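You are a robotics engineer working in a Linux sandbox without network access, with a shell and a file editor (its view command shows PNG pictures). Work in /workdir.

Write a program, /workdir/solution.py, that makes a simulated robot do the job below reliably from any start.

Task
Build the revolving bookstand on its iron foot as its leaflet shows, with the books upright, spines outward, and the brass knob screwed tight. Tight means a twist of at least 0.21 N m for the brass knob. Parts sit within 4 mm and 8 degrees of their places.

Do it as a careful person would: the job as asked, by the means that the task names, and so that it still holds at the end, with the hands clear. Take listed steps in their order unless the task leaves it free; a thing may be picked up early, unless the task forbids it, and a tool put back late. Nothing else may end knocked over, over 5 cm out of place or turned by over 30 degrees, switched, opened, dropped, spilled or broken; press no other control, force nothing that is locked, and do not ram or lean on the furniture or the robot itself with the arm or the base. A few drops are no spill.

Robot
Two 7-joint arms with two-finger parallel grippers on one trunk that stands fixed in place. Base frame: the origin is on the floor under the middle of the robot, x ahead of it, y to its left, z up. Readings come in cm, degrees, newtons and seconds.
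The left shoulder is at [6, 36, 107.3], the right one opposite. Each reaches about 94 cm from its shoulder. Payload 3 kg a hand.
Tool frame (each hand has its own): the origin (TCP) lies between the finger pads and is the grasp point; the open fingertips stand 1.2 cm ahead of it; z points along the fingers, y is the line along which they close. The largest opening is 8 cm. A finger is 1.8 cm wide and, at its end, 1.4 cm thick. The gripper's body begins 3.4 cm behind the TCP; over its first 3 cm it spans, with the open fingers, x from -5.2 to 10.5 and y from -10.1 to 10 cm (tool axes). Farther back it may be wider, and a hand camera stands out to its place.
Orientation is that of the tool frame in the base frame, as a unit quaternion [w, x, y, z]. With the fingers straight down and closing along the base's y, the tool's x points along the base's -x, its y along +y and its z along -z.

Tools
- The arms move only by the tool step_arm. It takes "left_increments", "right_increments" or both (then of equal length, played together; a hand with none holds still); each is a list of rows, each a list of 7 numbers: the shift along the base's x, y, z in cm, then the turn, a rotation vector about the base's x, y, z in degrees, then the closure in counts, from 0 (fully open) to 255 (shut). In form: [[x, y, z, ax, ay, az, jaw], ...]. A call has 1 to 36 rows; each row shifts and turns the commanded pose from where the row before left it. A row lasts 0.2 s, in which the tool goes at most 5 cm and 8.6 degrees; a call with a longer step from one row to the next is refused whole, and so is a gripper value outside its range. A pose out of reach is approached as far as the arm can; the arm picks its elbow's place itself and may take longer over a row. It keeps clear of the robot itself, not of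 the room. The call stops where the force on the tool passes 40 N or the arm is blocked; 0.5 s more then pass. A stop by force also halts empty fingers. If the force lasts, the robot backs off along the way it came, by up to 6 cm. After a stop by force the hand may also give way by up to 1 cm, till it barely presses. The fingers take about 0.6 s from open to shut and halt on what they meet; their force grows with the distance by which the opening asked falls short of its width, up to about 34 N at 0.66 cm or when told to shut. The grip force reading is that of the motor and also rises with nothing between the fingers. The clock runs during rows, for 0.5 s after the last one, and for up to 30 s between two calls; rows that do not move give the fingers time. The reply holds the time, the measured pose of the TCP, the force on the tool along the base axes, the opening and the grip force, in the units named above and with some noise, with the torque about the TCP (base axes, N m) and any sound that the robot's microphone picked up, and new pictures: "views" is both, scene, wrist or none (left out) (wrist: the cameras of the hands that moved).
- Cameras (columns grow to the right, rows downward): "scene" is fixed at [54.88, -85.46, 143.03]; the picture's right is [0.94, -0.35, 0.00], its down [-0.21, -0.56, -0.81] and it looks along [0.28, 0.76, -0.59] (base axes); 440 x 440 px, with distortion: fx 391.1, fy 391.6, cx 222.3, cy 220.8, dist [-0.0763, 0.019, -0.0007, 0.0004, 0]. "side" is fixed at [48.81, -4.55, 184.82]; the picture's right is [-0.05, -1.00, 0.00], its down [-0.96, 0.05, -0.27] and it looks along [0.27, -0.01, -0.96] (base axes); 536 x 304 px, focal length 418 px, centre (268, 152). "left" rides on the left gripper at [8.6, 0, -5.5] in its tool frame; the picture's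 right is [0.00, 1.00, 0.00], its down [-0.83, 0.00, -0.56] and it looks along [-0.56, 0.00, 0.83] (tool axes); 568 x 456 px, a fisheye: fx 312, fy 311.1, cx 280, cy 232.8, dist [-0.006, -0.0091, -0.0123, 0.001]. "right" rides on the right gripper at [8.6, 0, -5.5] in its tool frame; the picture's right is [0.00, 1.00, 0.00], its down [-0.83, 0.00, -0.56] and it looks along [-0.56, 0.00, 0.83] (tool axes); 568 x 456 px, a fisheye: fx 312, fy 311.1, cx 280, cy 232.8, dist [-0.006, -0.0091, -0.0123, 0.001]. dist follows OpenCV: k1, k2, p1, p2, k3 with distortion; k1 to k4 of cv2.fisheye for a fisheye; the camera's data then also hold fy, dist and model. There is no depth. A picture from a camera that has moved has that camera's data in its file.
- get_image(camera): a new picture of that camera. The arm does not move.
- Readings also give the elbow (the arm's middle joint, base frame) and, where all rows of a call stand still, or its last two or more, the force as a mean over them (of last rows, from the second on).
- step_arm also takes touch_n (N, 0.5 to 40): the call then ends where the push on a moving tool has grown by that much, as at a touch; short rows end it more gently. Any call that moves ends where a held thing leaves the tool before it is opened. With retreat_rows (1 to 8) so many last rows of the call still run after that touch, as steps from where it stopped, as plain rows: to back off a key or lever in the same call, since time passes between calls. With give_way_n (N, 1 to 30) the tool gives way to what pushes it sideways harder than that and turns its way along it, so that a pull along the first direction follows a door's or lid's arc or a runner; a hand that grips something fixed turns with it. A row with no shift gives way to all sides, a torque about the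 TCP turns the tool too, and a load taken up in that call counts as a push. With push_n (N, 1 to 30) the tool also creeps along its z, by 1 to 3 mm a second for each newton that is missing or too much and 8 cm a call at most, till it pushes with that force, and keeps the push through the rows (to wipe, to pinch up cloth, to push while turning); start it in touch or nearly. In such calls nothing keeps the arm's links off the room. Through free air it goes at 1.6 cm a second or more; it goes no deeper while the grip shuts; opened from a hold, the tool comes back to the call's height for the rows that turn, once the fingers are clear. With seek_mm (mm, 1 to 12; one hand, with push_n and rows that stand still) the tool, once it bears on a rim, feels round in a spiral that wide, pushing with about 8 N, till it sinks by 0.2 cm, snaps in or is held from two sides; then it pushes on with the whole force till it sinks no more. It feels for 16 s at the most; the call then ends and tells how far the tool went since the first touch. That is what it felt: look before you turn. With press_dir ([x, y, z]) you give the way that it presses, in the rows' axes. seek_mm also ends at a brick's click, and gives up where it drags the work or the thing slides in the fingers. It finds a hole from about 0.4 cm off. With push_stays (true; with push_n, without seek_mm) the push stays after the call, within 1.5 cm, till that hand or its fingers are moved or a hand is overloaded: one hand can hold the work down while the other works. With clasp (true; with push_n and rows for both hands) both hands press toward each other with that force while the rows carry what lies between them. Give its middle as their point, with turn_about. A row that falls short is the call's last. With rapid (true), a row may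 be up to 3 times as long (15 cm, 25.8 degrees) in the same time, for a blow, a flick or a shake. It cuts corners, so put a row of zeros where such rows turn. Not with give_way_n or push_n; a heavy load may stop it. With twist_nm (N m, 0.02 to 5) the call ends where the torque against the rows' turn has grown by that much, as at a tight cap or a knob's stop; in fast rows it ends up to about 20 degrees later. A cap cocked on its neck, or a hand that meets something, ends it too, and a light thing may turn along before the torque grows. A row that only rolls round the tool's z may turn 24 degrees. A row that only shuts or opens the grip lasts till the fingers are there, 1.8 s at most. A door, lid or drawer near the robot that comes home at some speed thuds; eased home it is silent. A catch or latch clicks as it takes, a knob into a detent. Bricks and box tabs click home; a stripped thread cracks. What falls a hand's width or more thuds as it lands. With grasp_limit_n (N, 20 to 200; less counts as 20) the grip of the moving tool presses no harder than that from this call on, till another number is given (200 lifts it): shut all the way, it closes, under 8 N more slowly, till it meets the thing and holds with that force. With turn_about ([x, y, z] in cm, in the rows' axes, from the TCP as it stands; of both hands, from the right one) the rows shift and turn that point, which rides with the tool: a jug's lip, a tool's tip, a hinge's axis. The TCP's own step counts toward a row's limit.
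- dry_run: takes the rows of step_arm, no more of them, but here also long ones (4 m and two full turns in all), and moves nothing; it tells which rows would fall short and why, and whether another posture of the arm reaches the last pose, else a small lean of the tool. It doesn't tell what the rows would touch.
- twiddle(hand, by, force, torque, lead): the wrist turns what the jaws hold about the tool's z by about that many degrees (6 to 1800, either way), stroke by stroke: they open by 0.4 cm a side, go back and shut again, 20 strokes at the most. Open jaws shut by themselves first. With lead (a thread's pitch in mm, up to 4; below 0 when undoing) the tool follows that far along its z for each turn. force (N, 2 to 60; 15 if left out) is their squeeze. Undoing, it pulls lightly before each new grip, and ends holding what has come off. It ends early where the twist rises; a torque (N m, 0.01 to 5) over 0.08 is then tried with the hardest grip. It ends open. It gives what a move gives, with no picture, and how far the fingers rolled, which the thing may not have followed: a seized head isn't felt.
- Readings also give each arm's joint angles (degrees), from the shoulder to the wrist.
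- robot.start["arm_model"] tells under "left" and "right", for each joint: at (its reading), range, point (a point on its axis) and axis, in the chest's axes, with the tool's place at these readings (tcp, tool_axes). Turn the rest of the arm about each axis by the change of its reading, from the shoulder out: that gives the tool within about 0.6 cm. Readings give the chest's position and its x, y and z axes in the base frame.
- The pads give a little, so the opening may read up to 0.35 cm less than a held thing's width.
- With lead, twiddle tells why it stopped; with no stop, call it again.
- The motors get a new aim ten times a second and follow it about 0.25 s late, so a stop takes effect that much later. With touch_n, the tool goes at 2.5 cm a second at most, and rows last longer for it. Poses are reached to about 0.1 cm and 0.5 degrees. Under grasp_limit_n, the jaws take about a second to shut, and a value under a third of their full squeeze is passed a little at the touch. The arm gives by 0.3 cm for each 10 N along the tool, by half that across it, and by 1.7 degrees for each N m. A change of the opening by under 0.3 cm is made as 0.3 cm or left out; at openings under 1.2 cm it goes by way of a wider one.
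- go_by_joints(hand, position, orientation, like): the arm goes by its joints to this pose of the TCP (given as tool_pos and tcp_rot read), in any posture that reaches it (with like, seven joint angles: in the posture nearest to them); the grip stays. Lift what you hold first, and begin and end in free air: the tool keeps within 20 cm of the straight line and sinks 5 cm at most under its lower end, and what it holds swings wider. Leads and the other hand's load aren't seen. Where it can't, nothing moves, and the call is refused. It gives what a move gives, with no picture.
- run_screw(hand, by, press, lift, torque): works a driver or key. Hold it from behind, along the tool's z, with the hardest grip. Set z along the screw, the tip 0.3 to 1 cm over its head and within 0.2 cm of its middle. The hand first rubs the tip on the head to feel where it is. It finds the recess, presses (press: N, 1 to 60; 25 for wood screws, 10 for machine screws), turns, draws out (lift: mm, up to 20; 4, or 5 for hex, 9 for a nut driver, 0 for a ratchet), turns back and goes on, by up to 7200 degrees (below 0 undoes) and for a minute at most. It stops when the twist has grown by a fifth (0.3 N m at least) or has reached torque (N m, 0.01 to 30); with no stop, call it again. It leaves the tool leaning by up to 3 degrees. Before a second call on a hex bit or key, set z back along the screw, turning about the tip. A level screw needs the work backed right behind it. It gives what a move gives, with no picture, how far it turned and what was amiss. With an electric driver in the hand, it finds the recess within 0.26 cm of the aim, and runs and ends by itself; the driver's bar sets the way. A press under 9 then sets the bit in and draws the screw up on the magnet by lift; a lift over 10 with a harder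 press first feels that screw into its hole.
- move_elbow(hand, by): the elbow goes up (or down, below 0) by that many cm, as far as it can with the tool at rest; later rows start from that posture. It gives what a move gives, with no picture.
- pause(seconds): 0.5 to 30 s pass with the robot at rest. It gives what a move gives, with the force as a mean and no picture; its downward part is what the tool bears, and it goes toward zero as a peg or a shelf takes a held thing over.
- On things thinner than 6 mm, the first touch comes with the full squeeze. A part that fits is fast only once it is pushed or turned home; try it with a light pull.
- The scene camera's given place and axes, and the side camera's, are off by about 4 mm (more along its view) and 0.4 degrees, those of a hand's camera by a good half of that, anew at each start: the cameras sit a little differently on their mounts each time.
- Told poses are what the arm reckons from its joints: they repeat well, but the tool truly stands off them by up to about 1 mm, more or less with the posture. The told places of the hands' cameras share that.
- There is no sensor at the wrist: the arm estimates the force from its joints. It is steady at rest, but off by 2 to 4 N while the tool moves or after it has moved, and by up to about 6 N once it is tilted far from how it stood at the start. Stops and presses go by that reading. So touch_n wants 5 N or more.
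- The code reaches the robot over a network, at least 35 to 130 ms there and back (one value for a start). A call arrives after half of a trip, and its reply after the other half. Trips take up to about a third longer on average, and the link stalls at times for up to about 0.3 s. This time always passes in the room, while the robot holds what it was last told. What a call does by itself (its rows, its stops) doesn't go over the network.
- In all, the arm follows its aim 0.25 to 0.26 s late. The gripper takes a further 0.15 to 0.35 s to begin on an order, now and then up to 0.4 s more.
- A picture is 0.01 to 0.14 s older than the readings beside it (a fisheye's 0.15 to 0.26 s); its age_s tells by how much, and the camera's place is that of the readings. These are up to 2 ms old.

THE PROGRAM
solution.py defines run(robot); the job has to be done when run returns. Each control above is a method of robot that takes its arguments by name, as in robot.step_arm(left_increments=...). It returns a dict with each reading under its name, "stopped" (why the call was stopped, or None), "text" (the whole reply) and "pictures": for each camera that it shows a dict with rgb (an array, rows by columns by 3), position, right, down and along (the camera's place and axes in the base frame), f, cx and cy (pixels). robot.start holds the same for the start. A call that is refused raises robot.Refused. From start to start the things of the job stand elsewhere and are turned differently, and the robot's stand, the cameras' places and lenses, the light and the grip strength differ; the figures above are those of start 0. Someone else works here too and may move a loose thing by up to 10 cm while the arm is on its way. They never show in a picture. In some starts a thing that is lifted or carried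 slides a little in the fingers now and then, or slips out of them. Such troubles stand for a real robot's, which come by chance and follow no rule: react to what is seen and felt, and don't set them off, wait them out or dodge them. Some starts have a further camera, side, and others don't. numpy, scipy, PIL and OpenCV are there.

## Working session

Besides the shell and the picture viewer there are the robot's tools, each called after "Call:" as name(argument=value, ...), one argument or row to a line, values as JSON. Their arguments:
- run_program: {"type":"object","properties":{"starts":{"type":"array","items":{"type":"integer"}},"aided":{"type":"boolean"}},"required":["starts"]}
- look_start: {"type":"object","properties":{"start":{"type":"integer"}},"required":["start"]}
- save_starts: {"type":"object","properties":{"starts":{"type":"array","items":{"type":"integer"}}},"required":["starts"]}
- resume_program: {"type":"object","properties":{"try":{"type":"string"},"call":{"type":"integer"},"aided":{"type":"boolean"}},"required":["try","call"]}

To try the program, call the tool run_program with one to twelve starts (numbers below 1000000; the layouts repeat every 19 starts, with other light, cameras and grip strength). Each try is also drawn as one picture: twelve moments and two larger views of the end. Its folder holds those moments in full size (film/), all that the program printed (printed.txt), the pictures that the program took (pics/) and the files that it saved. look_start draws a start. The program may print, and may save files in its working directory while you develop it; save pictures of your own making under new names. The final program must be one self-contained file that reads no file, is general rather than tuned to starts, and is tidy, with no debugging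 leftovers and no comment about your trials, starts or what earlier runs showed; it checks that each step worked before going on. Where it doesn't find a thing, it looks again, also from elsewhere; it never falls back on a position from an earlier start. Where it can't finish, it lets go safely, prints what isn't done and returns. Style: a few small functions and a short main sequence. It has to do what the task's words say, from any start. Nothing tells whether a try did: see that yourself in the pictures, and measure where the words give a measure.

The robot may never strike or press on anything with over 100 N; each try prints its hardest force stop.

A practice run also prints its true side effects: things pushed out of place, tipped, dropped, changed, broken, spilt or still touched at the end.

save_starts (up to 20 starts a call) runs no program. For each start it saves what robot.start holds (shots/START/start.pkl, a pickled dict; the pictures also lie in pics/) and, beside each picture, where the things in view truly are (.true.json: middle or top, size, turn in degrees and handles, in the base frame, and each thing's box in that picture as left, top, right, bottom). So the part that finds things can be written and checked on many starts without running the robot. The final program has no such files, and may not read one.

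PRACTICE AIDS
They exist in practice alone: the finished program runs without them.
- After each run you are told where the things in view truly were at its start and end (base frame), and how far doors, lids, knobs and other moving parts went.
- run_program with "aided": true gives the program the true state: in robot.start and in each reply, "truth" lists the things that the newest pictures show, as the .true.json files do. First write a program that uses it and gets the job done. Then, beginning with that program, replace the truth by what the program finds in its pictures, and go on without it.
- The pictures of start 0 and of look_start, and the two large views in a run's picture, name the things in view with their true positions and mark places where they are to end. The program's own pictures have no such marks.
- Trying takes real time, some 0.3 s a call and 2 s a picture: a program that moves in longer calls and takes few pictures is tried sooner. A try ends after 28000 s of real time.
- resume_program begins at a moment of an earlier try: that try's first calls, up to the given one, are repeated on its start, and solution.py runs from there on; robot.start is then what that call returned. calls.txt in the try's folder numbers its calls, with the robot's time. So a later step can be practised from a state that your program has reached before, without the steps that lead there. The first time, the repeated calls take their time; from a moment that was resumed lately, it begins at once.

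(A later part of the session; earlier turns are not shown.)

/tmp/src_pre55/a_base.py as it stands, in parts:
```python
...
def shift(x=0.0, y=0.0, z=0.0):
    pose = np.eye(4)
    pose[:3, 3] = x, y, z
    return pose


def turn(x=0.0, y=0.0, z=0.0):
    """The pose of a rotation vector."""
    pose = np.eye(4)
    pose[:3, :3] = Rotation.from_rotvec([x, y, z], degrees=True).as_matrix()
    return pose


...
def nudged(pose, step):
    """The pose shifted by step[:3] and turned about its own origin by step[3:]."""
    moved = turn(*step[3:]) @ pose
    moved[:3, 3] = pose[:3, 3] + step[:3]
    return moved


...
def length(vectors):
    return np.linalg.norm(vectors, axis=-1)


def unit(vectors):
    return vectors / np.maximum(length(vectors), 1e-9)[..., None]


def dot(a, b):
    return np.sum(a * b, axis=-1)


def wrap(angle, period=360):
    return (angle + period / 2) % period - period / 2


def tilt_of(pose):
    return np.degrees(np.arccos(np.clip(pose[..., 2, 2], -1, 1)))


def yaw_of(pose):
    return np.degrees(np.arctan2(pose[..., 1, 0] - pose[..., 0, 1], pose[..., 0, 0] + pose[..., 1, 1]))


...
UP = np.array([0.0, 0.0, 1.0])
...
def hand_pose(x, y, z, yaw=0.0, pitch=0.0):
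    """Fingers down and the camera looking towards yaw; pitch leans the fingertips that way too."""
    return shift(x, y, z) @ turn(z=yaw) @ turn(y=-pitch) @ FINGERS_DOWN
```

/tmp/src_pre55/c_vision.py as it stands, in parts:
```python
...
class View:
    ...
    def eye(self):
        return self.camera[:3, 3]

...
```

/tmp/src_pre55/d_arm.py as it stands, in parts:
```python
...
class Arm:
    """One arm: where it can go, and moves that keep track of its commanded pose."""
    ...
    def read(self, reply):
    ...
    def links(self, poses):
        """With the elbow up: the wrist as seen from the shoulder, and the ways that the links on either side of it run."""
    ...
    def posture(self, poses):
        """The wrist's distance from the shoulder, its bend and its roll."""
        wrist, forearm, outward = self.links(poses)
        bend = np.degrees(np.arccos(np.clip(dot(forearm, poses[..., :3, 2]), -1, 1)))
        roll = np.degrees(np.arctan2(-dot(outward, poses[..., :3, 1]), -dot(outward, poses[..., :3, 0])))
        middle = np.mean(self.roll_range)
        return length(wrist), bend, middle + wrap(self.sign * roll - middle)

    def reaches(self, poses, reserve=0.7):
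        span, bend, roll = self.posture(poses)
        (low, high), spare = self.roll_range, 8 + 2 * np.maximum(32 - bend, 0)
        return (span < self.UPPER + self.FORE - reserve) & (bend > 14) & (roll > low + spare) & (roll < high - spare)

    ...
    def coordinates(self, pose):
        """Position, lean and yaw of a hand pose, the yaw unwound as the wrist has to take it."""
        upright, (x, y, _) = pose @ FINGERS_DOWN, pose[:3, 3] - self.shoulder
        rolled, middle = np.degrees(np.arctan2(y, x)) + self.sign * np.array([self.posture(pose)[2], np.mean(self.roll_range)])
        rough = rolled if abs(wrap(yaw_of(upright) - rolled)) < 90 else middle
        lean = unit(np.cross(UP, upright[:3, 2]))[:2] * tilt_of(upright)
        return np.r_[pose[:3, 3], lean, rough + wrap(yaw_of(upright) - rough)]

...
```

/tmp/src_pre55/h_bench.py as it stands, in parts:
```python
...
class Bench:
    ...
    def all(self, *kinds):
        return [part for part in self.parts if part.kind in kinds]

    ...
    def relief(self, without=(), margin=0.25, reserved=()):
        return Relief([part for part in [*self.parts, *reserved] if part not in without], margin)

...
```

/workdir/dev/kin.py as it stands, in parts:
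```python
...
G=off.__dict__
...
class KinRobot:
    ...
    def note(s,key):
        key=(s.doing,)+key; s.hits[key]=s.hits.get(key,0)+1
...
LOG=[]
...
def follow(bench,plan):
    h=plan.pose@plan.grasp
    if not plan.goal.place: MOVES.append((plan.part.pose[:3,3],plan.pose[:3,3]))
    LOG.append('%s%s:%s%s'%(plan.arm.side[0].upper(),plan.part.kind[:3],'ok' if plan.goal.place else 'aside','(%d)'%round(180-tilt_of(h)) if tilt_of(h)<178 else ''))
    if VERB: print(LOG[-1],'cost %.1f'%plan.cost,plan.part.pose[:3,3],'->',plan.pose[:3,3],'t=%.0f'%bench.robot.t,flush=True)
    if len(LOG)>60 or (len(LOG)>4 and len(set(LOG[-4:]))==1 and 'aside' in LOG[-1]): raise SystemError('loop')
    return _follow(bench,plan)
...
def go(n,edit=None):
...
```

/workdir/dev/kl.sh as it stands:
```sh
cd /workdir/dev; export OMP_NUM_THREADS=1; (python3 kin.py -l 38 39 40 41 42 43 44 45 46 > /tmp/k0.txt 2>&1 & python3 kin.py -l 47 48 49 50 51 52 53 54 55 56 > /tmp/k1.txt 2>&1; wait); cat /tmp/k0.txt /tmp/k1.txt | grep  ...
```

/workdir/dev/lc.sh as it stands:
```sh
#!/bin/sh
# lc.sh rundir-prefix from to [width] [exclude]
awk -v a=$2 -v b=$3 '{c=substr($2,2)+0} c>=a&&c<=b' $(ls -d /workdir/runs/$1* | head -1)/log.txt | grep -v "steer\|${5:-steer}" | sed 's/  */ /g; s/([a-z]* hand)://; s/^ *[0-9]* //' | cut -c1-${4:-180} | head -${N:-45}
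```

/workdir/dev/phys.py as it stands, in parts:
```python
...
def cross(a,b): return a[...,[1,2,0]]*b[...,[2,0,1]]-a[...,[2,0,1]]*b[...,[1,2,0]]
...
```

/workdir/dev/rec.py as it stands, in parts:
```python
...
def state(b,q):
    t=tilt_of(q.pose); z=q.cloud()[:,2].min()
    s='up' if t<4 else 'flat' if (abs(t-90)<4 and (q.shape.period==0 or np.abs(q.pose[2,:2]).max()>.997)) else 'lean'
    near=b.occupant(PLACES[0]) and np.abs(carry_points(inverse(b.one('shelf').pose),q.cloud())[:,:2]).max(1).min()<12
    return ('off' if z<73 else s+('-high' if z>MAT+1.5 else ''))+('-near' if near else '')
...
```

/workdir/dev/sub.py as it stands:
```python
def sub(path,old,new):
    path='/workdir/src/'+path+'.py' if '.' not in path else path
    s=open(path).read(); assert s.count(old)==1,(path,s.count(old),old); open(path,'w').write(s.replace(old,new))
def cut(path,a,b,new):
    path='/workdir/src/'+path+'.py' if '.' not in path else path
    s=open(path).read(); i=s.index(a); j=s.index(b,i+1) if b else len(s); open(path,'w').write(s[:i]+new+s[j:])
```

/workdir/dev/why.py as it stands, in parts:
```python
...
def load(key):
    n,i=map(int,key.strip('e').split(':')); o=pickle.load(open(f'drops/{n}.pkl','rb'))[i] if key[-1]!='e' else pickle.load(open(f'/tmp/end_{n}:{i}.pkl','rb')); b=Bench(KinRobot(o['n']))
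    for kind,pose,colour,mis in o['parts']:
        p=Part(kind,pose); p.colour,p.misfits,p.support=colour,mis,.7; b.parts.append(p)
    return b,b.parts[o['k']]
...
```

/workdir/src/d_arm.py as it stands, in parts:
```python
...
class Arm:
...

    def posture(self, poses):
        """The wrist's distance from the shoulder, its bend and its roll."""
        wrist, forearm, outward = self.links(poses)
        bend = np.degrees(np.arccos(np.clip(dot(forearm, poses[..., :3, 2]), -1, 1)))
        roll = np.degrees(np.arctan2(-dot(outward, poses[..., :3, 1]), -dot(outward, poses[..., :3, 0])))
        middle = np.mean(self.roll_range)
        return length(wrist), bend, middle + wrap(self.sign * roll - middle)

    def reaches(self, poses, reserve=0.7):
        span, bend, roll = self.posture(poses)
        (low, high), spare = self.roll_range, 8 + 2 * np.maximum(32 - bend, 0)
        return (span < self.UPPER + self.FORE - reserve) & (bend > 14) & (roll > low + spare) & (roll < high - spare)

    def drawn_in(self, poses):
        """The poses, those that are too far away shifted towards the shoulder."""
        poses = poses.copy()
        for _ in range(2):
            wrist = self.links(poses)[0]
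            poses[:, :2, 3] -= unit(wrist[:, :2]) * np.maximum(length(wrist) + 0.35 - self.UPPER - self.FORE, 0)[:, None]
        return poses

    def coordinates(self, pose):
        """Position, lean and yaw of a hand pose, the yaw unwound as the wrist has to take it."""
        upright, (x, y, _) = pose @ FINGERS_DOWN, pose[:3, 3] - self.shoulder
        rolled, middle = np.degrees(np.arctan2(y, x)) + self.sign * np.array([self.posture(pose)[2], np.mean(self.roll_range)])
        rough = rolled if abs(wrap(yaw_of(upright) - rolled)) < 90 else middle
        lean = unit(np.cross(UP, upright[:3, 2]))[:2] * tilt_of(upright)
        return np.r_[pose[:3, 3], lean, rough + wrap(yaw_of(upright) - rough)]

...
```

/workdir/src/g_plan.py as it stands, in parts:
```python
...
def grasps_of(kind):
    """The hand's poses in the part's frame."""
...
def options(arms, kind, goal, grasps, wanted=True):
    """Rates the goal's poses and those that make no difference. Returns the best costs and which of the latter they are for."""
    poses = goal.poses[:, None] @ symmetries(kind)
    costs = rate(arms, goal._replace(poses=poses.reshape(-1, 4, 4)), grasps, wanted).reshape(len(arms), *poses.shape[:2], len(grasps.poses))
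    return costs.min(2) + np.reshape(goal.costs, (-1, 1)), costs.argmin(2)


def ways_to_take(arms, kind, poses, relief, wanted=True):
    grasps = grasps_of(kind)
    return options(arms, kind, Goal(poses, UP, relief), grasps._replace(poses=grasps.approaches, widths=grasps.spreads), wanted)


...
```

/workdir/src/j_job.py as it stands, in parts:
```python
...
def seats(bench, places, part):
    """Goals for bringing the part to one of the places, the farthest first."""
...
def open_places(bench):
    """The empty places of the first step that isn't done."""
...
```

```bash
cd /workdir/dev && export OMP_NUM_THREADS=1 && cat > _a.py <<'EOF'
import kin
from kin import *
_pr=G['plan_route']; BAD=[]
def pr(arm,end,relief):
    r=_pr(arm,end,relief); P=np.r_[r[0][None],r[1]]
    rows,_=arm.rows([r[0],r[1],end],2.6,7.5); p=arm.aim; Q=[]
    for row in rows: p=nudged(p,np.array(row[:6])); Q.append(p)
    Q=np.array(Q)
    if not arm.reaches(Q,.1).all():
        print(LOG[-1],arm.side,'load',arm.load,arm.roll_range)
        for p in [arm.aim,*Q[::2],end]: print('   ',arm.coordinates(p).round(0),np.round(arm.posture(p)),'' if arm.reaches(p,.1) else 'X')
    return r
G['plan_route']=pr
go(55)
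EOF
python3 _a.py 2>&1 | cut -c1-200 | tail -70
```

```text
    [ 71. -16.  84.  17. -23.  92.] [  56.   12. -149.] X
    [ 70. -16.  84.  17. -23.  78.] [  56.   12. -135.] X
    [ 70. -16.  84.  17. -23.  63.] [  56.   12. -120.] X
    [ 70. -16.  84.  17. -23.  48.] [  56.   12. -106.] X
    [ 70. -16.  84.  17. -23.  34.] [ 56.  12. -92.] X
    [ 70. -16.  84.  17. -23.  19.] [ 56.  12. -78.] X
    [ 70. -16.  84.  17. -23.   4.] [ 56.  12. -64.] X
    [ 70. -16.  84.  17. -23. -11.] [ 56.  12. -50.] X
    [ 70. -16.  84.  17. -24. -25.] [ 56.  12. -36.] X
    [ 70. -16.  84.  17. -24. -40.] [ 56.  12. -21.] X
    [ 70. -16.  84.  17. -24. -55.] [56. 13. -7.] X
    [ 70. -16.  84.  17. -24. -69.] [56. 13.  7.] X
    [ 70. -16.  84.  17. -24. -84.] [56. 13. 21.] X
    [ 70. -16.  84.  17. -24. -99.] [56. 13. 35.] X
    [  70.  -16.   84.   17.  -24. -113.] [57. 13. 49.] X
    [  70.  -16.   84.   16.  -24. -128.] [57. 13. 63.] X
    [  70.  -16.   84.   16.  -24. -143.] [57. 13. 77.] X
    [  70.  -16.   84.   16.  -24. -157.] [57. 13. 91.] X
    [  70.  -16.   84.   16.  -24. -172.] [ 57.  13. 105.] X
    [  70.  -16.   84.   16.  -24. -172.] [ 57.  13. 105.] X
    [  70.  -16.   84.   16.  -24. -157.] [57. 13. 89.] X
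    [  70.  -16.   84.   16.  -24. -142.] [57. 13. 74.] X
    [  70.  -16.   84.   16.  -24. -127.] [57. 13. 58.] X
    [  70.  -16.   84.   16.  -24. -112.] [57. 13. 42.] X
    [ 70. -16.  84.  16. -24. -97.] [57. 13. 27.] X
    [ 70. -16.  84.  16. -24. -82.] [57. 13. 11.] X
    [ 70. -16.  84.  16. -24. -67.] [57. 13. -4.] X
    [ 70. -16.  84.  16. -24. -52.] [ 57.  13. -20.] X
    [ 70. -16.  84.  16. -24. -37.] [ 57.  13. -36.] X
    [ 70. -16.  84.  16. -24. -22.] [ 58.  13. -51.] X
    [ 70. -16.  84.  16. -24.  -7.] [ 58.  13. -67.] X
    [ 70. -16.  84.  16. -24.   8.] [ 58.  13. -82.] X
    [ 70. -16.  84.  16. -25.  23.] [ 58.  14. -98.] X
    [ 70. -16.  84.  16. -25.  38.] [  58.   14. -114.] X
    [ 70. -16.  84.  16. -25.  53.] [  58.   14. -129.] X
    [ 70. -16.  84.  16. -25.  68.] [  58.   14. -145.] X
    [ 70. -16.  84.  16. -25.  83.] [  58.   14. -160.] X
    [ 70. -16.  84.  16. -25.  98.] [  58.   14. -176.] X
    [ 70. -16.  84.  16. -25. 113.] [  58.   14. -192.] X
    [ 70. -16.  84.  16. -25. 128.] [  58.   14. -207.] X
    [ 70. -16.  84.  16. -25. 143.] [  58.   14. -223.] X
    [ 70. -16.  84.  16. -25. 158.] [ 58.  14. 122.] X
    [ 70. -16.  84.  16. -25. 173.] [ 58.  14. 106.] X
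    [ 70. -16.  84.  16. -25. 188.] [58. 14. 90.] X
    [ 70. -16.  84.  15. -25. 203.] [59. 15. 68.] 
    [ 70. -16.  84.  15. -26. 210.] [60. 16. 53.] 
    [ 70. -16.  84.  15. -26. 210.] [60. 16. 51.] 
    [ 70. -16.  84.  15. -26. 210.] [60. 16. 51.] 
Rboo:ok right load None [-209.0, 119.0]
    [ 68. -16.  84.  15. -26. 210.] [59. 16. 45.] 
    [ 68. -16.  86.  15. -26. 210.] [58. 15. 57.] 
    [  69.  -17.   86.   14.  -24. -155.] [54. 11. 98.] X
    [ 70. -19.  86.  11. -19. 194.] [  51.   13. -204.] X
    [ 72. -21.  86.   9. -15. 183.] [  53.   20. -184.] X
    [ 73. -23.  86.   6. -11. 173.] [  55.   28. -169.] 
    [ 74. -25.  86.   4.  -6. 162.] [  58.   37. -156.] 
    [ 76. -27.  86.   1.  -2. 151.] [  61.   45. -145.] 
    [ 77. -29.  86.   0.  -1. 140.] [  62.   49. -135.] 
    [ 78. -31.  86.  -0.   0. 130.] [  64.   52. -125.] 
    [ 80. -33.  86.  -0.   0. 119.] [  65.   54. -116.] 
    [ 81. -34.  86.  -0.   0. 108.] [  66.   57. -107.] 
    [ 82. -36.  86.  -0.   0.  97.] [ 67.  59. -97.] 
    [ 84. -38.  86.  -0.   0.  86.] [ 69.  62. -88.] 
    [ 84. -38.  85.  -0.   0.  86.] [ 69.  62. -88.] 
    [ 84. -38.  85.  -0.   0.  86.] [ 69.  62. -88.] 
Done.
55 cpu 49 sim 1123 carried 303 calls 450 pics 202 site [68.5  3. ] 46 aside Lboo0 Rboo0 Rfoo0 Rboo1 Lboo1 Lboo9 Lboo10 Rboo15
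    HIT ('carry>travel', 'right', 'unreachable') 5
    HIT ('carry>travel', 'right', 'unreachable', 'roll') 4
    HIT ('pick>travel', 'right', 'unreachable') 2
```

```bash
cd /workdir/dev && export OMP_NUM_THREADS=1 && cat > _a.py <<'EOF'
import kin
from kin import *
R=KinRobot(38); M=R.start['arm_model']
for s in M: print(s,M[s]['range'],np.round(M[s]['at']))
def fk(side,J,start):
    m=start['arm_model'][side]; T=np.eye(4)
    for j in range(7):
        p=np.array(m['point'][j]); T=T@shift(*p)@turn(*np.array(m['axis'][j])*(J[j]-m['at'][j]))@shift(*-p)
    P=shift(*m['tcp']); P[:3,:3]=np.array(m['tool_axes']).T
    return shift(*start['chest position'])@T@P
arms={s:Arm(R,s) for s in M}; rows=[]
for f in sorted(glob.glob('/workdir/keep/05*/state.pkl')):
    S=pickle.load(open(f,'rb'))
    for c,side,J,pos in S['joints'] or []:
        P=fk(side,J,R.start); a=arms[side]; w,fo,out=a.links(P); sp,bend,roll=a.posture(P)
        axle=unit(np.cross(out,P[:3,2])); nominal=unit(np.cross(UP,fo)); j5=np.degrees(np.arctan2(np.cross(nominal,axle)@fo,nominal@axle))
        rows.append((f.split('/')[-2],c,side[0],length(P[:3,3]-pos),180-tilt_of(P),sp,bend,j5,roll,*J))
print(len(rows),np.percentile([r[3] for r in rows],[50,99]))
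last=None
for r in rows:
    if (abs(r[7])>45 or r[6]<24 or abs(r[8]-r[-1])>14) and (not last or r[0]!=last[0] or r[1]>last[1]+3):
        print(*r[:3],'lean %.0f span %.0f bend %.0f j5 %.0f roll %.0f |'%r[4:9],np.round(r[9:]).astype(int)); last=r
EOF
python3 _a.py 2>&1 | cut -c1-200 | head -70
```

```text
left [[-164.0, 164.0], [-99.0, 99.0], [-164.0, 164.0], [6.0, 174.0], [-164.0, 164.0], [-33.0, 179.0], [-209.0, 119.0]] [ 18.   2.   5. 124.  -0.  54.  24.]
right [[-164.0, 164.0], [-99.0, 99.0], [-164.0, 164.0], [6.0, 174.0], [-164.0, 164.0], [-33.0, 179.0], [-209.0, 119.0]] [  1. -27.  -1. 142.  -1.  65.   0.]
Traceback (most recent call last):
  File "/workdir/dev/_a.py", line 14, in <module>
    for c,side,J,pos in S['joints'] or []:
                        ~^^^^^^^^^^
KeyError: 'joints'
```

```bash
cd /workdir/dev && export OMP_NUM_THREADS=1 && sed -i "s/S\['joints'\] or/S.get('joints') or/" _a.py && python3 _a.py 2>&1 | cut -c1-200 | tail -n +3 | head -60
```

```text
10195 [0.06 0.13]
051_start78 65 r lean 0 span 62 bend 46 j5 0 roll -193 | [  -4   50   26   86  -26   49 -178]
051_start78 69 r lean 0 span 62 bend 45 j5 0 roll -193 | [  -4   52   26   86  -27   48 -178]
051_start78 117 l lean 0 span 65 bend 57 j5 0 roll 91 | [ 60  51 -33  76  29  61  77]
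051_start78 122 l lean 1 span 65 bend 57 j5 -0 roll 90 | [ 59  52 -33  76  29  61  75]
051_start78 126 l lean 1 span 65 bend 56 j5 0 roll 90 | [ 59  53 -32  76  30  60  75]
051_start78 132 l lean 0 span 65 bend 58 j5 -0 roll 99 | [ 37  54 -40  75  36  64  82]
051_start78 136 l lean 0 span 65 bend 54 j5 -0 roll 98 | [ 36  58 -38  75  37  60  81]
051_start78 154 l lean 0 span 61 bend 52 j5 0 roll 100 | [ 44  48 -43  89  36  58  80]
051_start78 158 l lean 0 span 61 bend 47 j5 0 roll 100 | [ 42  51 -40  89  38  54  79]
051_start78 162 l lean 0 span 62 bend 64 j5 0 roll 100 | [ 45  39 -46  86  29  68  84]
051_start78 173 l lean 15 span 63 bend 46 j5 5 roll -164 | [ -18   41   41   84  -37   52 -148]
051_start78 199 l lean 0 span 69 bend 64 j5 0 roll -137 | [  -1   66   51   59  -48   73 -120]
051_start78 203 l lean 0 span 68 bend 63 j5 0 roll -184 | [   3   69   56   60  -54   75 -165]
051_start78 208 l lean 1 span 69 bend 63 j5 0 roll -184 | [   3   70   56   58  -54   75 -166]
051_start78 212 l lean 0 span 40 bend 58 j5 -0 roll -16 | [-74 -31  53 139  28  64 -38]
051_start78 237 l lean 0 span 63 bend 54 j5 -0 roll -98 | [  4  47  32  83 -27  57 -84]
051_start78 242 l lean 1 span 63 bend 53 j5 1 roll -96 | [  5  47  31  84 -28  57 -82]
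051_start78 246 l lean 1 span 63 bend 52 j5 1 roll -96 | [  6  48  31  84 -29  56 -82]
051_start78 250 l lean 1 span 63 bend 53 j5 2 roll -95 | [  6  47  31  84 -28  57 -81]
051_start78 256 l lean 1 span 63 bend 52 j5 1 roll -95 | [  6  48  31  84 -29  56 -81]
051_start78 260 l lean 1 span 63 bend 52 j5 2 roll -95 | [  6  47  31  84 -29  56 -81]
051_start78 264 l lean 1 span 63 bend 53 j5 -0 roll -96 | [  5  47  32  84 -27  56 -82]
051_start78 268 l lean 1 span 63 bend 52 j5 -0 roll -96 | [  5  48  31  84 -28  55 -82]
051_start78 348 l lean 15 span 69 bend 59 j5 9 roll -146 | [   5   57   48   58  -51   68 -132]
051_start78 361 r lean 15 span 59 bend 43 j5 -7 roll -158 | [ -23   38   50   94  -43   52 -138]
051_start78 369 r lean 15 span 67 bend 43 j5 1 roll -182 | [ -31   59   35   68  -38   48 -165]
051_start78 373 r lean 15 span 68 bend 42 j5 5 roll -198 | [ -31   66   36   63  -38   47 -179]
051_start78 388 r lean 0 span 51 bend 37 j5 -0 roll -76 | [-14  29  28 117 -22  39 -62]
051_start78 392 r lean 0 span 51 bend 33 j5 -1 roll -76 | [-12  34  25 116 -25  36 -60]
051_start78 401 r lean 1 span 64 bend 53 j5 -2 roll -123 | [  -2   52   33   79  -32   58 -108]
051_start78 406 r lean 1 span 64 bend 56 j5 -2 roll -123 | [  -2   50   34   79  -31   60 -109]
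051_start78 410 r lean 15 span 68 bend 69 j5 13 roll -133 | [  -4   63   39   64  -24   71 -117]
051_start78 421 r lean 0 span 65 bend 54 j5 0 roll -129 | [  -7   54   35   77  -32   59 -114]
051_start78 425 r lean 0 span 62 bend 50 j5 0 roll -125 | [  -8   50   36   86  -33   55 -107]
051_start78 429 r lean 0 span 62 bend 53 j5 0 roll -125 | [  -9   47   38   86  -32   58 -108]
051_start78 433 r lean 15 span 66 bend 65 j5 13 roll -135 | [ -10   58   39   75  -23   66 -117]
051_start78 456 r lean 15 span 47 bend 21 j5 22 roll -52 | [ -8  25  30 126 -10  19 -29]
051_start78 460 r lean 15 span 47 bend 22 j5 21 roll -51 | [ -8  24  31 127  -9  20 -30]
051_start78 480 r lean 15 span 45 bend 19 j5 22 roll -49 | [  0  22  25 130  -5  17 -30]
051_start78 484 r lean 15 span 45 bend 20 j5 22 roll -49 | [ -2  21  27 131  -3  18 -30]
051_start78 511 l lean 0 span 55 bend 43 j5 -0 roll -9 | [-15  38  36 105 -30  47  10]
051_start78 515 l lean 0 span 56 bend 39 j5 -0 roll -9 | [-13  42  33 104 -32  43  11]
051_start78 520 l lean 1 span 51 bend 38 j5 -1 roll 7 | [-10  32  39 117 -29  42  27]
051_start78 524 l lean 1 span 56 bend 42 j5 -0 roll -6 | [ -6  40  38 104 -32  48  14]
051_start78 528 l lean 15 span 48 bend 18 j5 -6 roll -11 | [-11  32  37 121 -39  23  20]
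051_start78 532 l lean 15 span 48 bend 19 j5 -6 roll -11 | [-11  30  38 121 -37  23  19]
051_start78 550 l lean 15 span 56 bend 74 j5 -3 roll 11 | [-37  26  55 104 -17  76  25]
051_start78 554 l lean 15 span 68 bend 79 j5 14 roll -60 | [ -3  52  51  65 -50  89 -46]
051_start78 558 l lean 15 span 63 bend 47 j5 4 roll -164 | [ -31   55   66   81  -61   64 -139]
051_start78 562 l lean 0 span 40 bend 58 j5 0 roll -15 | [-70 -29  50 139  25  63 -35]
051_start78 570 r lean 15 span 59 bend 43 j5 -7 roll -158 | [ -27   41   56   93  -49   54 -136]
051_start78 585 l lean 0 span 66 bend 53 j5 0 roll -98 | [ -3  59  35  73 -36  58 -82]
051_start78 589 l lean 0 span 66 bend 52 j5 0 roll -98 | [ -2  60  34  72 -36  58 -82]
051_start78 593 l lean 0 span 66 bend 57 j5 -0 roll -101 | [ -4  57  36  71 -34  62 -86]
051_start78 597 l lean 0 span 66 bend 53 j5 -0 roll -101 | [ -4  61  34  70 -35  58 -85]
051_start78 602 l lean 0 span 66 bend 56 j5 -0 roll -90 | [ -2  56  34  73 -32  60 -75]
051_start78 606 l lean 1 span 66 bend 56 j5 -1 roll -99 | [  0  57  38  73 -35  62 -83]
051_start78 611 l lean 1 span 66 bend 59 j5 -1 roll -99 | [  0  54  38  73 -33  64 -83]
051_start78 615 l lean 15 span 67 bend 60 j5 -17 roll -111 | [ -4  63  42  70 -25  62 -92]
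```

```bash
cd /workdir/dev && export OMP_NUM_THREADS=1 && sed -i "s/if (abs(r\[7\])>45 or r\[6\]<24 or abs(r\[8\]-r\[-1\])>14)/if (abs(r[7])>35 or r[6]<17 or abs(r[8]-r[-1])>30 or r[4]>35)/; s/r\[1\]>last\[1\]+3/r[1]>last[1]+5/" _a.py && python3 _a.py 2>&1 | cut -c1-200 | tail -n +4 | head -40; sh lc.sh 055_start94 935 960 200 | head -30
```

```text
051_start78 481 r lean 15 span 45 bend 15 j5 27 roll -53 | [  2  26  22 130  -7  13 -28]
051_start78 528 l lean 15 span 48 bend 18 j5 -6 roll -11 | [-11  32  37 121 -39  23  20]
051_start78 627 r lean 30 span 70 bend 58 j5 -35 roll 95 | [ 38  69  19  51 -54  63  99]
051_start78 716 r lean 0 span 47 bend 21 j5 1 roll -22 | [-24  40  36 123 -48  31  11]
051_start78 739 l lean 45 span 55 bend 67 j5 -50 roll -125 | [ -15   27   26  108   40   60 -119]
051_start78 748 l lean 45 span 55 bend 66 j5 -50 roll -125 | [ -15   28   26  108   39   60 -120]
051_start80 367 r lean 15 span 48 bend 17 j5 23 roll -47 | [ 12  28  18 125  -3  15 -28]
051_start81 258 l lean 39 span 60 bend 23 j5 -77 roll 66 | [-2 45 13 97 61 16 75]
051_start81 265 l lean 44 span 66 bend 61 j5 -52 roll -115 | [-26  63  44  78   7  48 -95]
051_start81 271 l lean 45 span 66 bend 63 j5 -52 roll -117 | [-29  63  45  78   8  51 -97]
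051_start82 305 l lean 53 span 65 bend 40 j5 82 roll -75 | [ 28  61 -24  78 -60  28 -82]
051_start82 311 l lean 53 span 62 bend 44 j5 68 roll -91 | [ 29  37 -21  88 -55  37 -95]
051_start82 369 l lean 53 span 65 bend 40 j5 83 roll -75 | [ 37  65 -36  80 -44  22 -88]
051_start82 375 l lean 53 span 62 bend 44 j5 69 roll -90 | [  40   41  -34   90  -44   32 -100]
051_start82 434 l lean 30 span 63 bend 41 j5 -45 roll -103 | [-12  54  26  88  14  33 -87]
051_start82 441 l lean 60 span 62 bend 44 j5 -96 roll 48 | [-13  55  26  88  78  30  50]
051_start82 447 l lean 59 span 61 bend 46 j5 -95 roll 48 | [-15  53  26  92  78  32  50]
051_start83 65 r lean 30 span 69 bend 44 j5 -35 roll -104 | [  23   66    1   56  -36   44 -103]
051_start83 71 r lean 30 span 58 bend 19 j5 -62 roll -89 | [ 30  44  -3 101 -55  18 -95]
051_start83 360 r lean 60 span 50 bend 62 j5 80 roll 28 | [-57  43  32 120  63  45  34]
051_start83 367 r lean 30 span 60 bend 54 j5 39 roll -114 | [-26  49  48  97  -5  46 -89]
051_start83 373 r lean 29 span 60 bend 52 j5 38 roll -113 | [-24  50  47  97  -6  45 -88]
051_start83 379 r lean 29 span 59 bend 54 j5 37 roll -113 | [-26  47  48  97  -6  47 -89]
051_start83 567 r lean 15 span 46 bend 17 j5 26 roll -53 | [  7  26  18 128   0  14 -35]
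051_start83 655 l lean 15 span 48 bend 14 j5 -5 roll -10 | [ 40  29 -11 122  22  15 -22]
051_start83 724 r lean 1 span 46 bend 30 j5 -1 roll -168 | [ -30   37   50  124  -46   40 -138]
051_start83 744 l lean 45 span 54 bend 65 j5 -51 roll -126 | [  16   24  -10  108   55   67 -128]
051_start83 753 l lean 45 span 55 bend 66 j5 -51 roll -125 | [  16   25  -11  107   55   68 -127]
051_start84 52 r lean 15 span 60 bend 29 j5 20 roll -57 | [ -4  56  37  92 -34  32 -24]
052_start77 10 l lean 26 span 58 bend 15 j5 27 roll -48 | [ 18  41  -1 101 -24  15 -51]
054_start85 147 l lean 30 span 65 bend 33 j5 41 roll -103 | [  10   54    7   77  -48   35 -101]
054_start85 154 l lean 30 span 64 bend 33 j5 42 roll -101 | [ 11  50   6  82 -49  35 -98]
054_start85 435 r lean 15 span 48 bend 15 j5 16 roll -31 | [ 18  28  12 124  -4  14 -17]
054_start85 475 l lean 15 span 47 bend 15 j5 -16 roll -30 | [ 10  28  14 125  -6  14 -14]
054_start85 501 l lean 15 span 48 bend 16 j5 -18 roll -35 | [  4  29  17 124  -9  14 -15]
054_start85 629 l lean 45 span 59 bend 75 j5 -44 roll -128 | [ -33   38   43  100   20   65 -114]
054_start85 638 l lean 45 span 59 bend 75 j5 -44 roll -128 | [ -33   39   43   99   20   65 -115]
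054_start86 182 r lean 29 span 60 bend 36 j5 -49 roll -77 | [ 18  49  17  91 -63  43 -72]
054_start87 122 r lean 30 span 59 bend 26 j5 -57 roll 95 | [ 58  52 -31 101  -5  15  63]
054_start87 182 l lean 31 span 68 bend 57 j5 -37 roll 77 | [-9 62 27 67  9 52 89]
c936 * go_by_joints {'hand': 'right', 'position': [47.97, -48.05, 105.67], 'orientation': [0.0009999945000453746, -0.0009999945000453746, 0.9999945000453746, 0.002999983500136124], 'like': [-16, -18, 
c942 recognise 20 views
c942 -> recognise True placed 16; weak/tilted: yellow book [61.04 -8.37 77.64 y-119.5 t89.5] s0.68/887 T[0.06 0.03 0. ]; knob [56.23 -21.60 74.40 y-0.5 t22.7] s0.50/324 
c942 follow right yellow book ASIDE cost 19.1 [61.04 -8.37 77.64 y-119.5 t89.5] -> [67.00 -17.75 74.90 y90.0 t0.0]
c942 pick w3.0 s3.0 g[-1.7 0. 6.5]
c948 -> confirm yellow book [61.05 -8.36 77.64 y-118.9 t89.5] s0.89/35 T[0.1 0.02 0. ]
c950 -> pick True o3.00 [57.93 -14.06 79.28 y-119.2 t45.7]
c952 -> look_at_load s0.50/35 dhold [-0.2 0.05 0.67 -0.07 -0.47 0.12]
c954 * r 36 row 24 (row 24: joint 7 at its end (1 is at the shoulder); short by 1.1 cm and 7.0 degrees) [65.36, -21.01, 82.99] F [-3.5, 0.0, -2.9] o 3.0
c954 !! follow the right hand didn't get through (out of reach)
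c954 TROUBLE the right hand didn't get through (out of reach)
c954 let_go 
c956 * r 3 row 1 (row 1: joint 7 at its end (1 is at the shoulder); short by 0.5 cm and 0.0 degrees) [65.27, -21.02, 83.95] F [-0.5, -0.4, -3.5] o 3.0
```

```bash
cd /workdir/dev && export OMP_NUM_THREADS=1 && cat >> _a.py <<'EOF'
print('----')
for r in rows:
    if r[0]=='055_start94' and 940<r[1]<975 and r[2]=='r': print(*r[1:3],'lean %.0f span %.0f bend %.0f j5 %.0f roll %.0f |'%r[4:9],np.round(r[9:]).astype(int))
R2=np.array([r[3:] for r in rows if r[0][:3]>='054'])
for lo,hi in ((-215,-195),(-195,-180),(-180,-160),(70,90),(90,105),(105,125)):
    k=(R2[:,5]>lo)&(R2[:,5]<hi)
    if k.any(): print(lo,hi,k.sum(),np.percentile(R2[k,-1]-R2[k,5],[0,5,50,95,100]))
EOF
python3 _a.py 2>&1 | cut -c1-200 | sed -n '/----/,$p' | head -40; cp _a.py jt.py
```

```text
----
941 r lean 0 span 50 bend 39 j5 0 roll -185 | [  -6   25   31  119  -20   40 -172]
943 r lean 0 span 50 bend 39 j5 0 roll -185 | [  -6   25   31  119  -20   40 -172]
944 r lean 23 span 45 bend 16 j5 61 roll -12 | [ 19  21   6 132  51  14  -4]
945 r lean 35 span 46 bend 21 j5 100 roll -98 | [ 16  22   7 130  92  18 -90]
946 r lean 46 span 44 bend 30 j5 111 roll 34 | [ -36   44   38  136  -63  -20 -187]
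947 r lean 46 span 44 bend 31 j5 113 roll 31 | [ -32   45   33  135  -60  -23 -190]
949 r lean 46 span 47 bend 31 j5 116 roll 29 | [ -26   50   30  130  -57  -24 -192]
950 r lean 46 span 47 bend 31 j5 116 roll 29 | [ -26   50   30  130  -57  -24 -192]
951 r lean 46 span 46 bend 30 j5 114 roll 32 | [ -28   48   32  131  -59  -22 -189]
953 r lean 44 span 48 bend 34 j5 93 roll -62 | [-40  47  57 128  50   4 -41]
954 r lean 44 span 51 bend 39 j5 80 roll 118 | [ 19  31 -11 117  84  44 118]
955 r lean 44 span 51 bend 39 j5 80 roll 119 | [ 29  32 -22 118  87  48 118]
956 r lean 44 span 50 bend 39 j5 79 roll 119 | [ 37  34 -31 118  90  52 119]
957 r lean 44 span 51 bend 39 j5 81 roll 116 | [ 35  37 -30 117  92  53 116]
958 r lean 44 span 51 bend 39 j5 81 roll 116 | [ 36  37 -30 117  92  53 116]
959 r lean 44 span 51 bend 39 j5 81 roll 116 | [ 35  36 -30 117  92  53 116]
960 r lean 44 span 49 bend 41 j5 77 roll 118 | [ 35  32 -32 120  88  54 117]
961 r lean 44 span 48 bend 45 j5 65 roll -137 | [  31   15  -28  123   71   50 -139]
962 r lean 44 span 48 bend 47 j5 61 roll -221 | [ -73   49   82  128  -15   28 -171]
963 r lean 0 span 40 bend 58 j5 -0 roll -16 | [-142   29  130  140  -25   62    4]
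-215 -195 158 [ 5.4   9.31 21.47 26.85 27.5 ]
-195 -180 403 [-9.41 -3.39 10.9  21.75 29.64]
-180 -160 376 [-18.1   -3.09  13.86  25.59  34.31]
70 90 475 [-28.49 -19.36   2.02  15.76  18.17]
90 105 549 [-44.16 -23.17  -2.47  14.94  18.97]
105 125 159 [-26.44 -23.45  -2.79   9.73  11.41]
```

```bash
cd /workdir/dev && cat > _e.py <<'EOF'
from sub import *
cut('d_arm','    def posture(self, poses):','    def coordinates','''    def posture(self, poses):
        """The wrist's distance from the shoulder, how far it is bent downwards, and its roll."""
        wrist, forearm, outward = self.links(poses)
        below = unit(forearm * forearm[..., 2:] - UP)
        bend = np.degrees(np.arcsin(np.clip(dot(below, poses[..., :3, 2]), -1, 1)))
        roll = np.degrees(np.arctan2(-dot(outward, poses[..., :3, 1]), -dot(outward, poses[..., :3, 0])))
        middle = np.mean(self.roll_range)
        return length(wrist), bend, middle + wrap(self.sign * roll - middle)

    def reaches(self, poses, reserve=0.7):
        span, bend, roll = self.posture(poses)
        (low, high), spare = self.roll_range, 8 + 2 * np.maximum(32 - bend, 0)
        return (span < self.UPPER + self.FORE - reserve) & (bend > 11) & (roll > low + spare) & (roll < high - spare)

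    def drawn_in(self, path):
        """The path, shifted towards the shoulder where it is too far away, and rolled back where the wrist can't follow."""
        rolls, (low, high) = np.unwrap(self.posture(path)[2], period=360), self.roll_range
        path = path @ [turn(z=self.sign * excess) for excess in rolls - np.clip(rolls, low + 9, high - 9)]
        for _ in range(2):
            wrist = self.links(path)[0]
            path[:, :2, 3] -= unit(wrist[:, :2]) * np.maximum(length(wrist) + 0.35 - self.UPPER - self.FORE, 0)[:, None]
        return path

''')
EOF
python3 _e.py; grep -n "14" kin.py | cut -c1-420; cat recs.py | cut -c1-300
```

```text
25:        if not arm.reaches(p,0.1) and (arm.posture(p)[1]>14 or '-r' in sys.argv): s.note((side,'unreachable',*[w for w,b in zip(('span','bend','roll'),(arm.posture(p)[0]>71.8,arm.posture(p)[1]<14,not arm.roll_range[0]+8<arm.posture(p)[2]<arm.roll_range[1]-8)) if b]))
32:                if arm.load and length(q.middle()-p[:3,3])<q.shape.radius+14 and 'insert' not in s.doing and 'screw' not in s.doing and 'turn_stand' not in s.doing:
"""python3 recs.py tag [-l] : statistics"""
import sys,glob,pickle,collections
R={}
for f in glob.glob(f'/workdir/dev/drops/res_{sys.argv[1]}*.pkl'): R.update(pickle.load(open(f,'rb')))
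C=collections.defaultdict(list)
for k,r in R.items(): C[r['kind'],r['state']].append((k,r))
print(len(R),'fails',sum(r['out']!='ok' for r in R.values()),'hits',sum(bool(r['hits']) for r in R.values()),'cpu %.0f'%sum(r['cpu'] for r in R.values()))
for c,L in sorted(C.items()):
    F=['%d:%d'%k for k,r in sorted(L) if r['out']!='ok']; H=['%d:%d'%k for k,r in sorted(L) if r['hits']]
    if F or H or '-a' in sys.argv: print(*c,len(L),'hops %.1f'%(sum(r['log'].count('*') for k,r in L)/len(L)),'F',len(F),*F[:6],'H',len(H),*H[:4])
if '-h' in sys.argv: print(collections.Counter(h[:-1] for r in R.values() for h in r['hits']).most_common(25))
```

```bash
cd /workdir/dev && python3 - <<'EOF'
s=open('kin.py').read().split('\n')
i=[k for k,l in enumerate(s) if "s.note((side,'unreachable'" in l][0]
s[i]="""        sp,bd,rl=arm.posture(p); bad=[w for w,b in zip(('span','bend','roll'),(sp>71.9,bd<3,not arm.roll_range[0]+4<rl<arm.roll_range[1]-4)) if b]
        if bad: s.note((side,'unreachable',*bad))"""
open('kin.py','w').write('\n'.join(s))
EOF
timeout 575 sh kl.sh | cut -c1-170
```

```text
(no output)
```

```bash
cd /workdir/dev && pkill -f kin.py; cat /tmp/k0.txt /tmp/k1.txt | grep -v Done | sed 's/:ok//g; s/:aside/~/g; s/Ldiv Ldiv Ldiv Ldiv/DD/; s/boo/b/g; s/pos/p/g; s/ calls [0-9]* pics [0-9]*//; s/ sim [0-9]*//' | cut -c1-170 | head -40; uptime; ps aux --sort=-%cpu | head -4 | cut -c1-150
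```

```text
38 cpu 45 carried 270 site [68.5 -0. ] 51 Rb~ Rfoo~ Lshe Rb~ Rb~(15) DD Rp Rp Rp(15) Rp Lb~ Lb Rb Lb Lb Rb Rb Rb~ Rb Rb Rtop(15) Rkno
39 cpu 61 carried 290 site [69. -2.] 57 Rb~ Rb~ Rkno~(30) Rfoo~(15) Lshe(15) Rb~ Rb~(15) DD Rp Rp Rp(15) Rp Lb~ Lb Lb Lb Lb Rb Rb Rb Rb~ Rb Rtop Rkno
40 cpu 48 carried 270 site [68. -4.] 146 Rb~ Lb~ Rfoo~ Lshe(15) Rb~(15) Rb~(15) DD Rp Rp Rp Rp(15) Rb Rb Lb Lb Lb Lb Rb Rb~(30) Rb Rtop Rkno
41 cpu 45 carried 268 site [69. -2.] 147 Rb~ Rb~ Rfoo~(15) Lshe Rb~ Rb~(15) DD Rp Rp Rp(15) Rp Rb Rb Lb Lb Lb Lb Rb Rb Rtop(15) Rkno
42 cpu 50 carried 282 site [68.5 -3. ] 152 Rb~ Lb~ Rb~ Rfoo~ Lshe(15) Rb~(15) Rb~(15) DD Rp Rp Rp(15) Rp Rb Rb Lb Lb Lb Lb~ Lb Rb Rb Rtop Rkno
43 cpu 52 carried 270 site [69. -2.] 147 Rb~ Rb~ Lb~ Rfoo~(15) Lshe Rb~(15) Lb~(15) DD Rp Rp Rp(15) Rp Rb Rb Lb Lb Lb Lb Rb Rb Rtop Rkno
44 cpu 44 carried 287 site [69. -2.] -33 Rb~ Rfoo~ Lshe Lb~ Rb~(30) Rb~(30) Lb~(15) DD Rp Rp Rp(15) Rp Lb Lb Rb Rb~ Rb Rb Rb~(15) Rb Lb Lb Rtop Rkno
45 cpu 46 carried 275 site [68. -4.] -114 Rb~ Rb~ Rfoo~(30) Lshe(15) Rb~ Rb~(15) DD Rp Rp Rp(15) Rp Rb Rb~ Rb Rb Rb Lb Lb Lb Lb Rtop Rkno
46 cpu 48 carried 284 site [69. -2.] 57 Rb~ Rfoo~(15) Lshe Lb~ Rb~ Rb~(30) DD Rp Rp Rp(15) Rp Lb Lb Lb Lb Rb Rb~ Rb Rb Rb Rtop(15) Rkno~(15) Rkno
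47 cpu 51 carried 284 site [68.5  2. ] -132 Lb~ Rfoo~ Rb~ Lshe Lb~ Rb~ Lb~(30) DD Rp Rp Rp(15) Rp Rb Rb Rb Rb Lb~ Lb Lb Lb Lb Rtop(15) Rkno
48 cpu 64 carried 310 site [68.5 -3. ] 56 Lb~ Rb~ Lkno~(15) Rfoo~(30) Lshe Lb~ Rb~ Rb~(15) DD Rp Rp Rp(15) Rp Lb Lb~ Lb Lb Lb Rb Rb Rb Rb Rtop Lkno
49 cpu 58 carried 281 site [68.5 -3. ] 57 Rb~ Rb~ Lkno~ Rfoo~(30) Lshe Lb~ Lb~(30) DD Rp Rp Rp(15) Rp Lb Lb Lb Lb Rb Rb Rb Rb~ Rb Rtop(15) Lkno
50 cpu 61 carried 297 site [69. -2.] -121 Lb~ Rb~ Rfoo~(30) Lshe Lkno~(15) Rb~ Lb~ Lb~(15) DD Rp Rp Rp(15) Rp Rb Rb Rb Rb Lb Lb Lb Lb Rtop(15) Lkno
51 cpu 47 carried 283 site [69. -2.] 57 Rb~ Rb~ Rfoo~(15) Lshe Lb~ Lb~ Rb~(15) DD Rp Rp Rp(15) Rp Lb Lb Lb Lb Rb Rb Rb Rb Rtop Rkno
no way to take the green bk to its place
no way to take the green bk to its place
no way to take the green bk to its place
Not in place: green bk, yellow bk, yellow bk, top, knob
52 cpu 95 carried 193 site [68.5 -0. ] 51 Rb~ Rfoo~ Lshe Lb~ Lb~(30) DD Rp Rp Rp(15) Rp Lb Lb Lb Lb Rb DRAG DRAG DRAG DRAG DRAG DRAG DRAG DRAG DRAG DRAG DRAG DRAG DRAG
    HIT ('', 'right', 'unreachable', 'span') 2
    HIT ('drag', 'left', 'hand', 'bk') 208
    HIT ('drag', 'left', 'hand', 'pt') 50
53 cpu 60 carried 279 site [68.5 -3. ] 56 Rb~ Lb~ Rb~(30) Rb~ Rfoo~ Lshe Rb~ Rb~(15) DD Rp Rp Rp(15) Rp Lb Lb Lb Lb Rb Rb Rb Rb Rtop(15) Lkno
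54 cpu 49 carried 304 site [69. -2.] 57 Rfoo~(30) Lshe Rb~(15) Rb~ DD Rp Rp Rp(15) Rp Lb Lb~ Lb Lb Lb~ Lb Rb Lb~ Rb Lb~ Rb Rb~ Rb Rtop(15) Rkno
55 cpu 52 carried 280 site [69. -2.] 57 Lb~ Rb~ Rb~ Rfoo~ Lshe Rb~ Rb~ DD Rp Rp Rp(15) Rp Lb Lb~ Lb Lb Lb Rb Rb Rb Rb Rtop(15) Rkno
 16:57:15 up  9:33,  0 users,  load average: 0.89, 1.55, 1.42
USER       PID %CPU %MEM    VSZ   RSS TTY      STAT START   TIME COMMAND
root      6745  0.5  0.0      0     0 ?        I    14:04   0:52 [kdamond.0]
root         1  0.4  0.3  65988 13864 ?        S<Ll 07:23   2:25 /process_api --firecracker-init --addr 0.0.0.0:2024 --max-ws-buffer-size 32768 --bloc
```

```bash
cd /workdir/dev && export OMP_NUM_THREADS=1 && cat > _a.py <<'EOF'
import kin
from kin import *
def sf(b,q,loose,site):
    g=grasps_of(q.kind); print(q,q.pose[:3,3],yaw_of(q.pose))
    t=ways_to_take(b.arms,q.kind,q.pose[None],b.relief([q]))[0]; print(' take',[np.nonzero(np.isfinite(t[a,0]))[0] for a in (0,1)],np.nonzero(g.final)[0])
    for goal in seats(b,open_places(b),q):
        C,_=options(b.arms,q.kind,goal,g); print(' seat',[np.nonzero(np.isfinite(C[a,0]))[0] for a in (0,1)],[a.side for a in goal.barred])
    hands = np.array([hand_pose(9.6, 0.7, 7.3, 193), hand_pose(9.6, 0, 11, 180), hand_pose(6.8, 0, 5.5, 180, 5)])
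    for a in b.arms: print(np.round(a.posture(site@open_places(b)[0].pose@hands)).T.tolist(), np.round(a.posture(q.pose@g.poses[:2])).T.tolist())
    raise SystemError
G['set_free']=sf
go(52)
EOF
python3 _a.py -v 2>&1 | cut -c1-200 | tail -30
```

```text
Rboo:aside cost 1.7 [60.61  0.45 74.92] -> [ 69.75 -15.75  74.9 ] t=52
Rfoo:aside cost 0.0 [73.93 -4.67 74.94] -> [68.5  0.  74.9] t=72
Lshe:ok cost -7.7 [80.92 14.93 74.81] -> [68.5  0.  76.9] t=93
Lboo:aside cost 3.9 [ 63.5  -20.56  74.94] -> [73.   15.25 74.9 ] t=130
Lboo:aside(30) cost 9.4 [ 61.3  -32.46  74.99] -> [81.75 18.25 74.9 ] t=161
Ldiv:ok cost -14.5 [81.98 29.43 75.05] -> [66.53 -4.17 77.3 ] t=193
Ldiv:ok cost -12.6 [77.69 29.45 75.05] -> [72.67 -1.97 77.3 ] t=217
Ldiv:ok cost -11.6 [73.39 29.42 75.06] -> [64.33  1.97 77.3 ] t=246
Ldiv:ok cost -5.4 [86.28 29.45 75.06] -> [70.47  4.17 77.3 ] t=278
Rpos:ok cost -20.6 [ 82.04 -42.03  75.39] -> [67.52  9.28 77.4 ] t=308
Rpos:ok cost -18.0 [ 77.75 -42.05  75.4 ] -> [59.22 -0.98 77.4 ] t=346
Rpos:ok(15) cost -15.5 [ 86.33 -42.02  75.4 ] -> [77.78  0.98 77.4 ] t=375
Rpos:ok cost -13.2 [ 73.45 -42.06  75.39] -> [69.48 -9.28 77.4 ] t=402
Lboo:ok cost -10.2 [61.82 30.28 74.93] -> [64.14  4.86 78.3 ] t=429
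Lboo:ok cost -4.2 [73.   15.25 74.9 ] -> [66.16  7.35 78.3 ] t=477
Lboo:ok cost -6.7 [64.89 18.82 74.92] -> [73.36  4.36 78.3 ] t=521
Lboo:ok cost -6.8 [81.75 18.25 74.9 ] -> [75.85  2.34 78.3 ] t=560
green book [88.24 -0.45 74.88] 86.07643418495427
 take [array([], dtype=int64), array([], dtype=int64)] [0 1]
 seat [array([], dtype=int64), array([1])] ['left']
[[77.0, 77.0, -174.0], [77.0, 80.0, -187.0], [76.0, 82.0, -187.0]] [[81.0, 75.0, 108.0], [81.0, 75.0, -72.0]]
[[69.0, 63.0, -134.0], [69.0, 65.0, -121.0], [68.0, 61.0, -123.0]] [[82.0, 75.0, -61.0], [82.0, 75.0, 119.0]]
LOOP
52 cpu 49 sim 604 carried 178 calls 257 pics 120 site [68.5 -0. ] 51 aside Rboo0 Rfoo0 Lboo1 Lboo1
```

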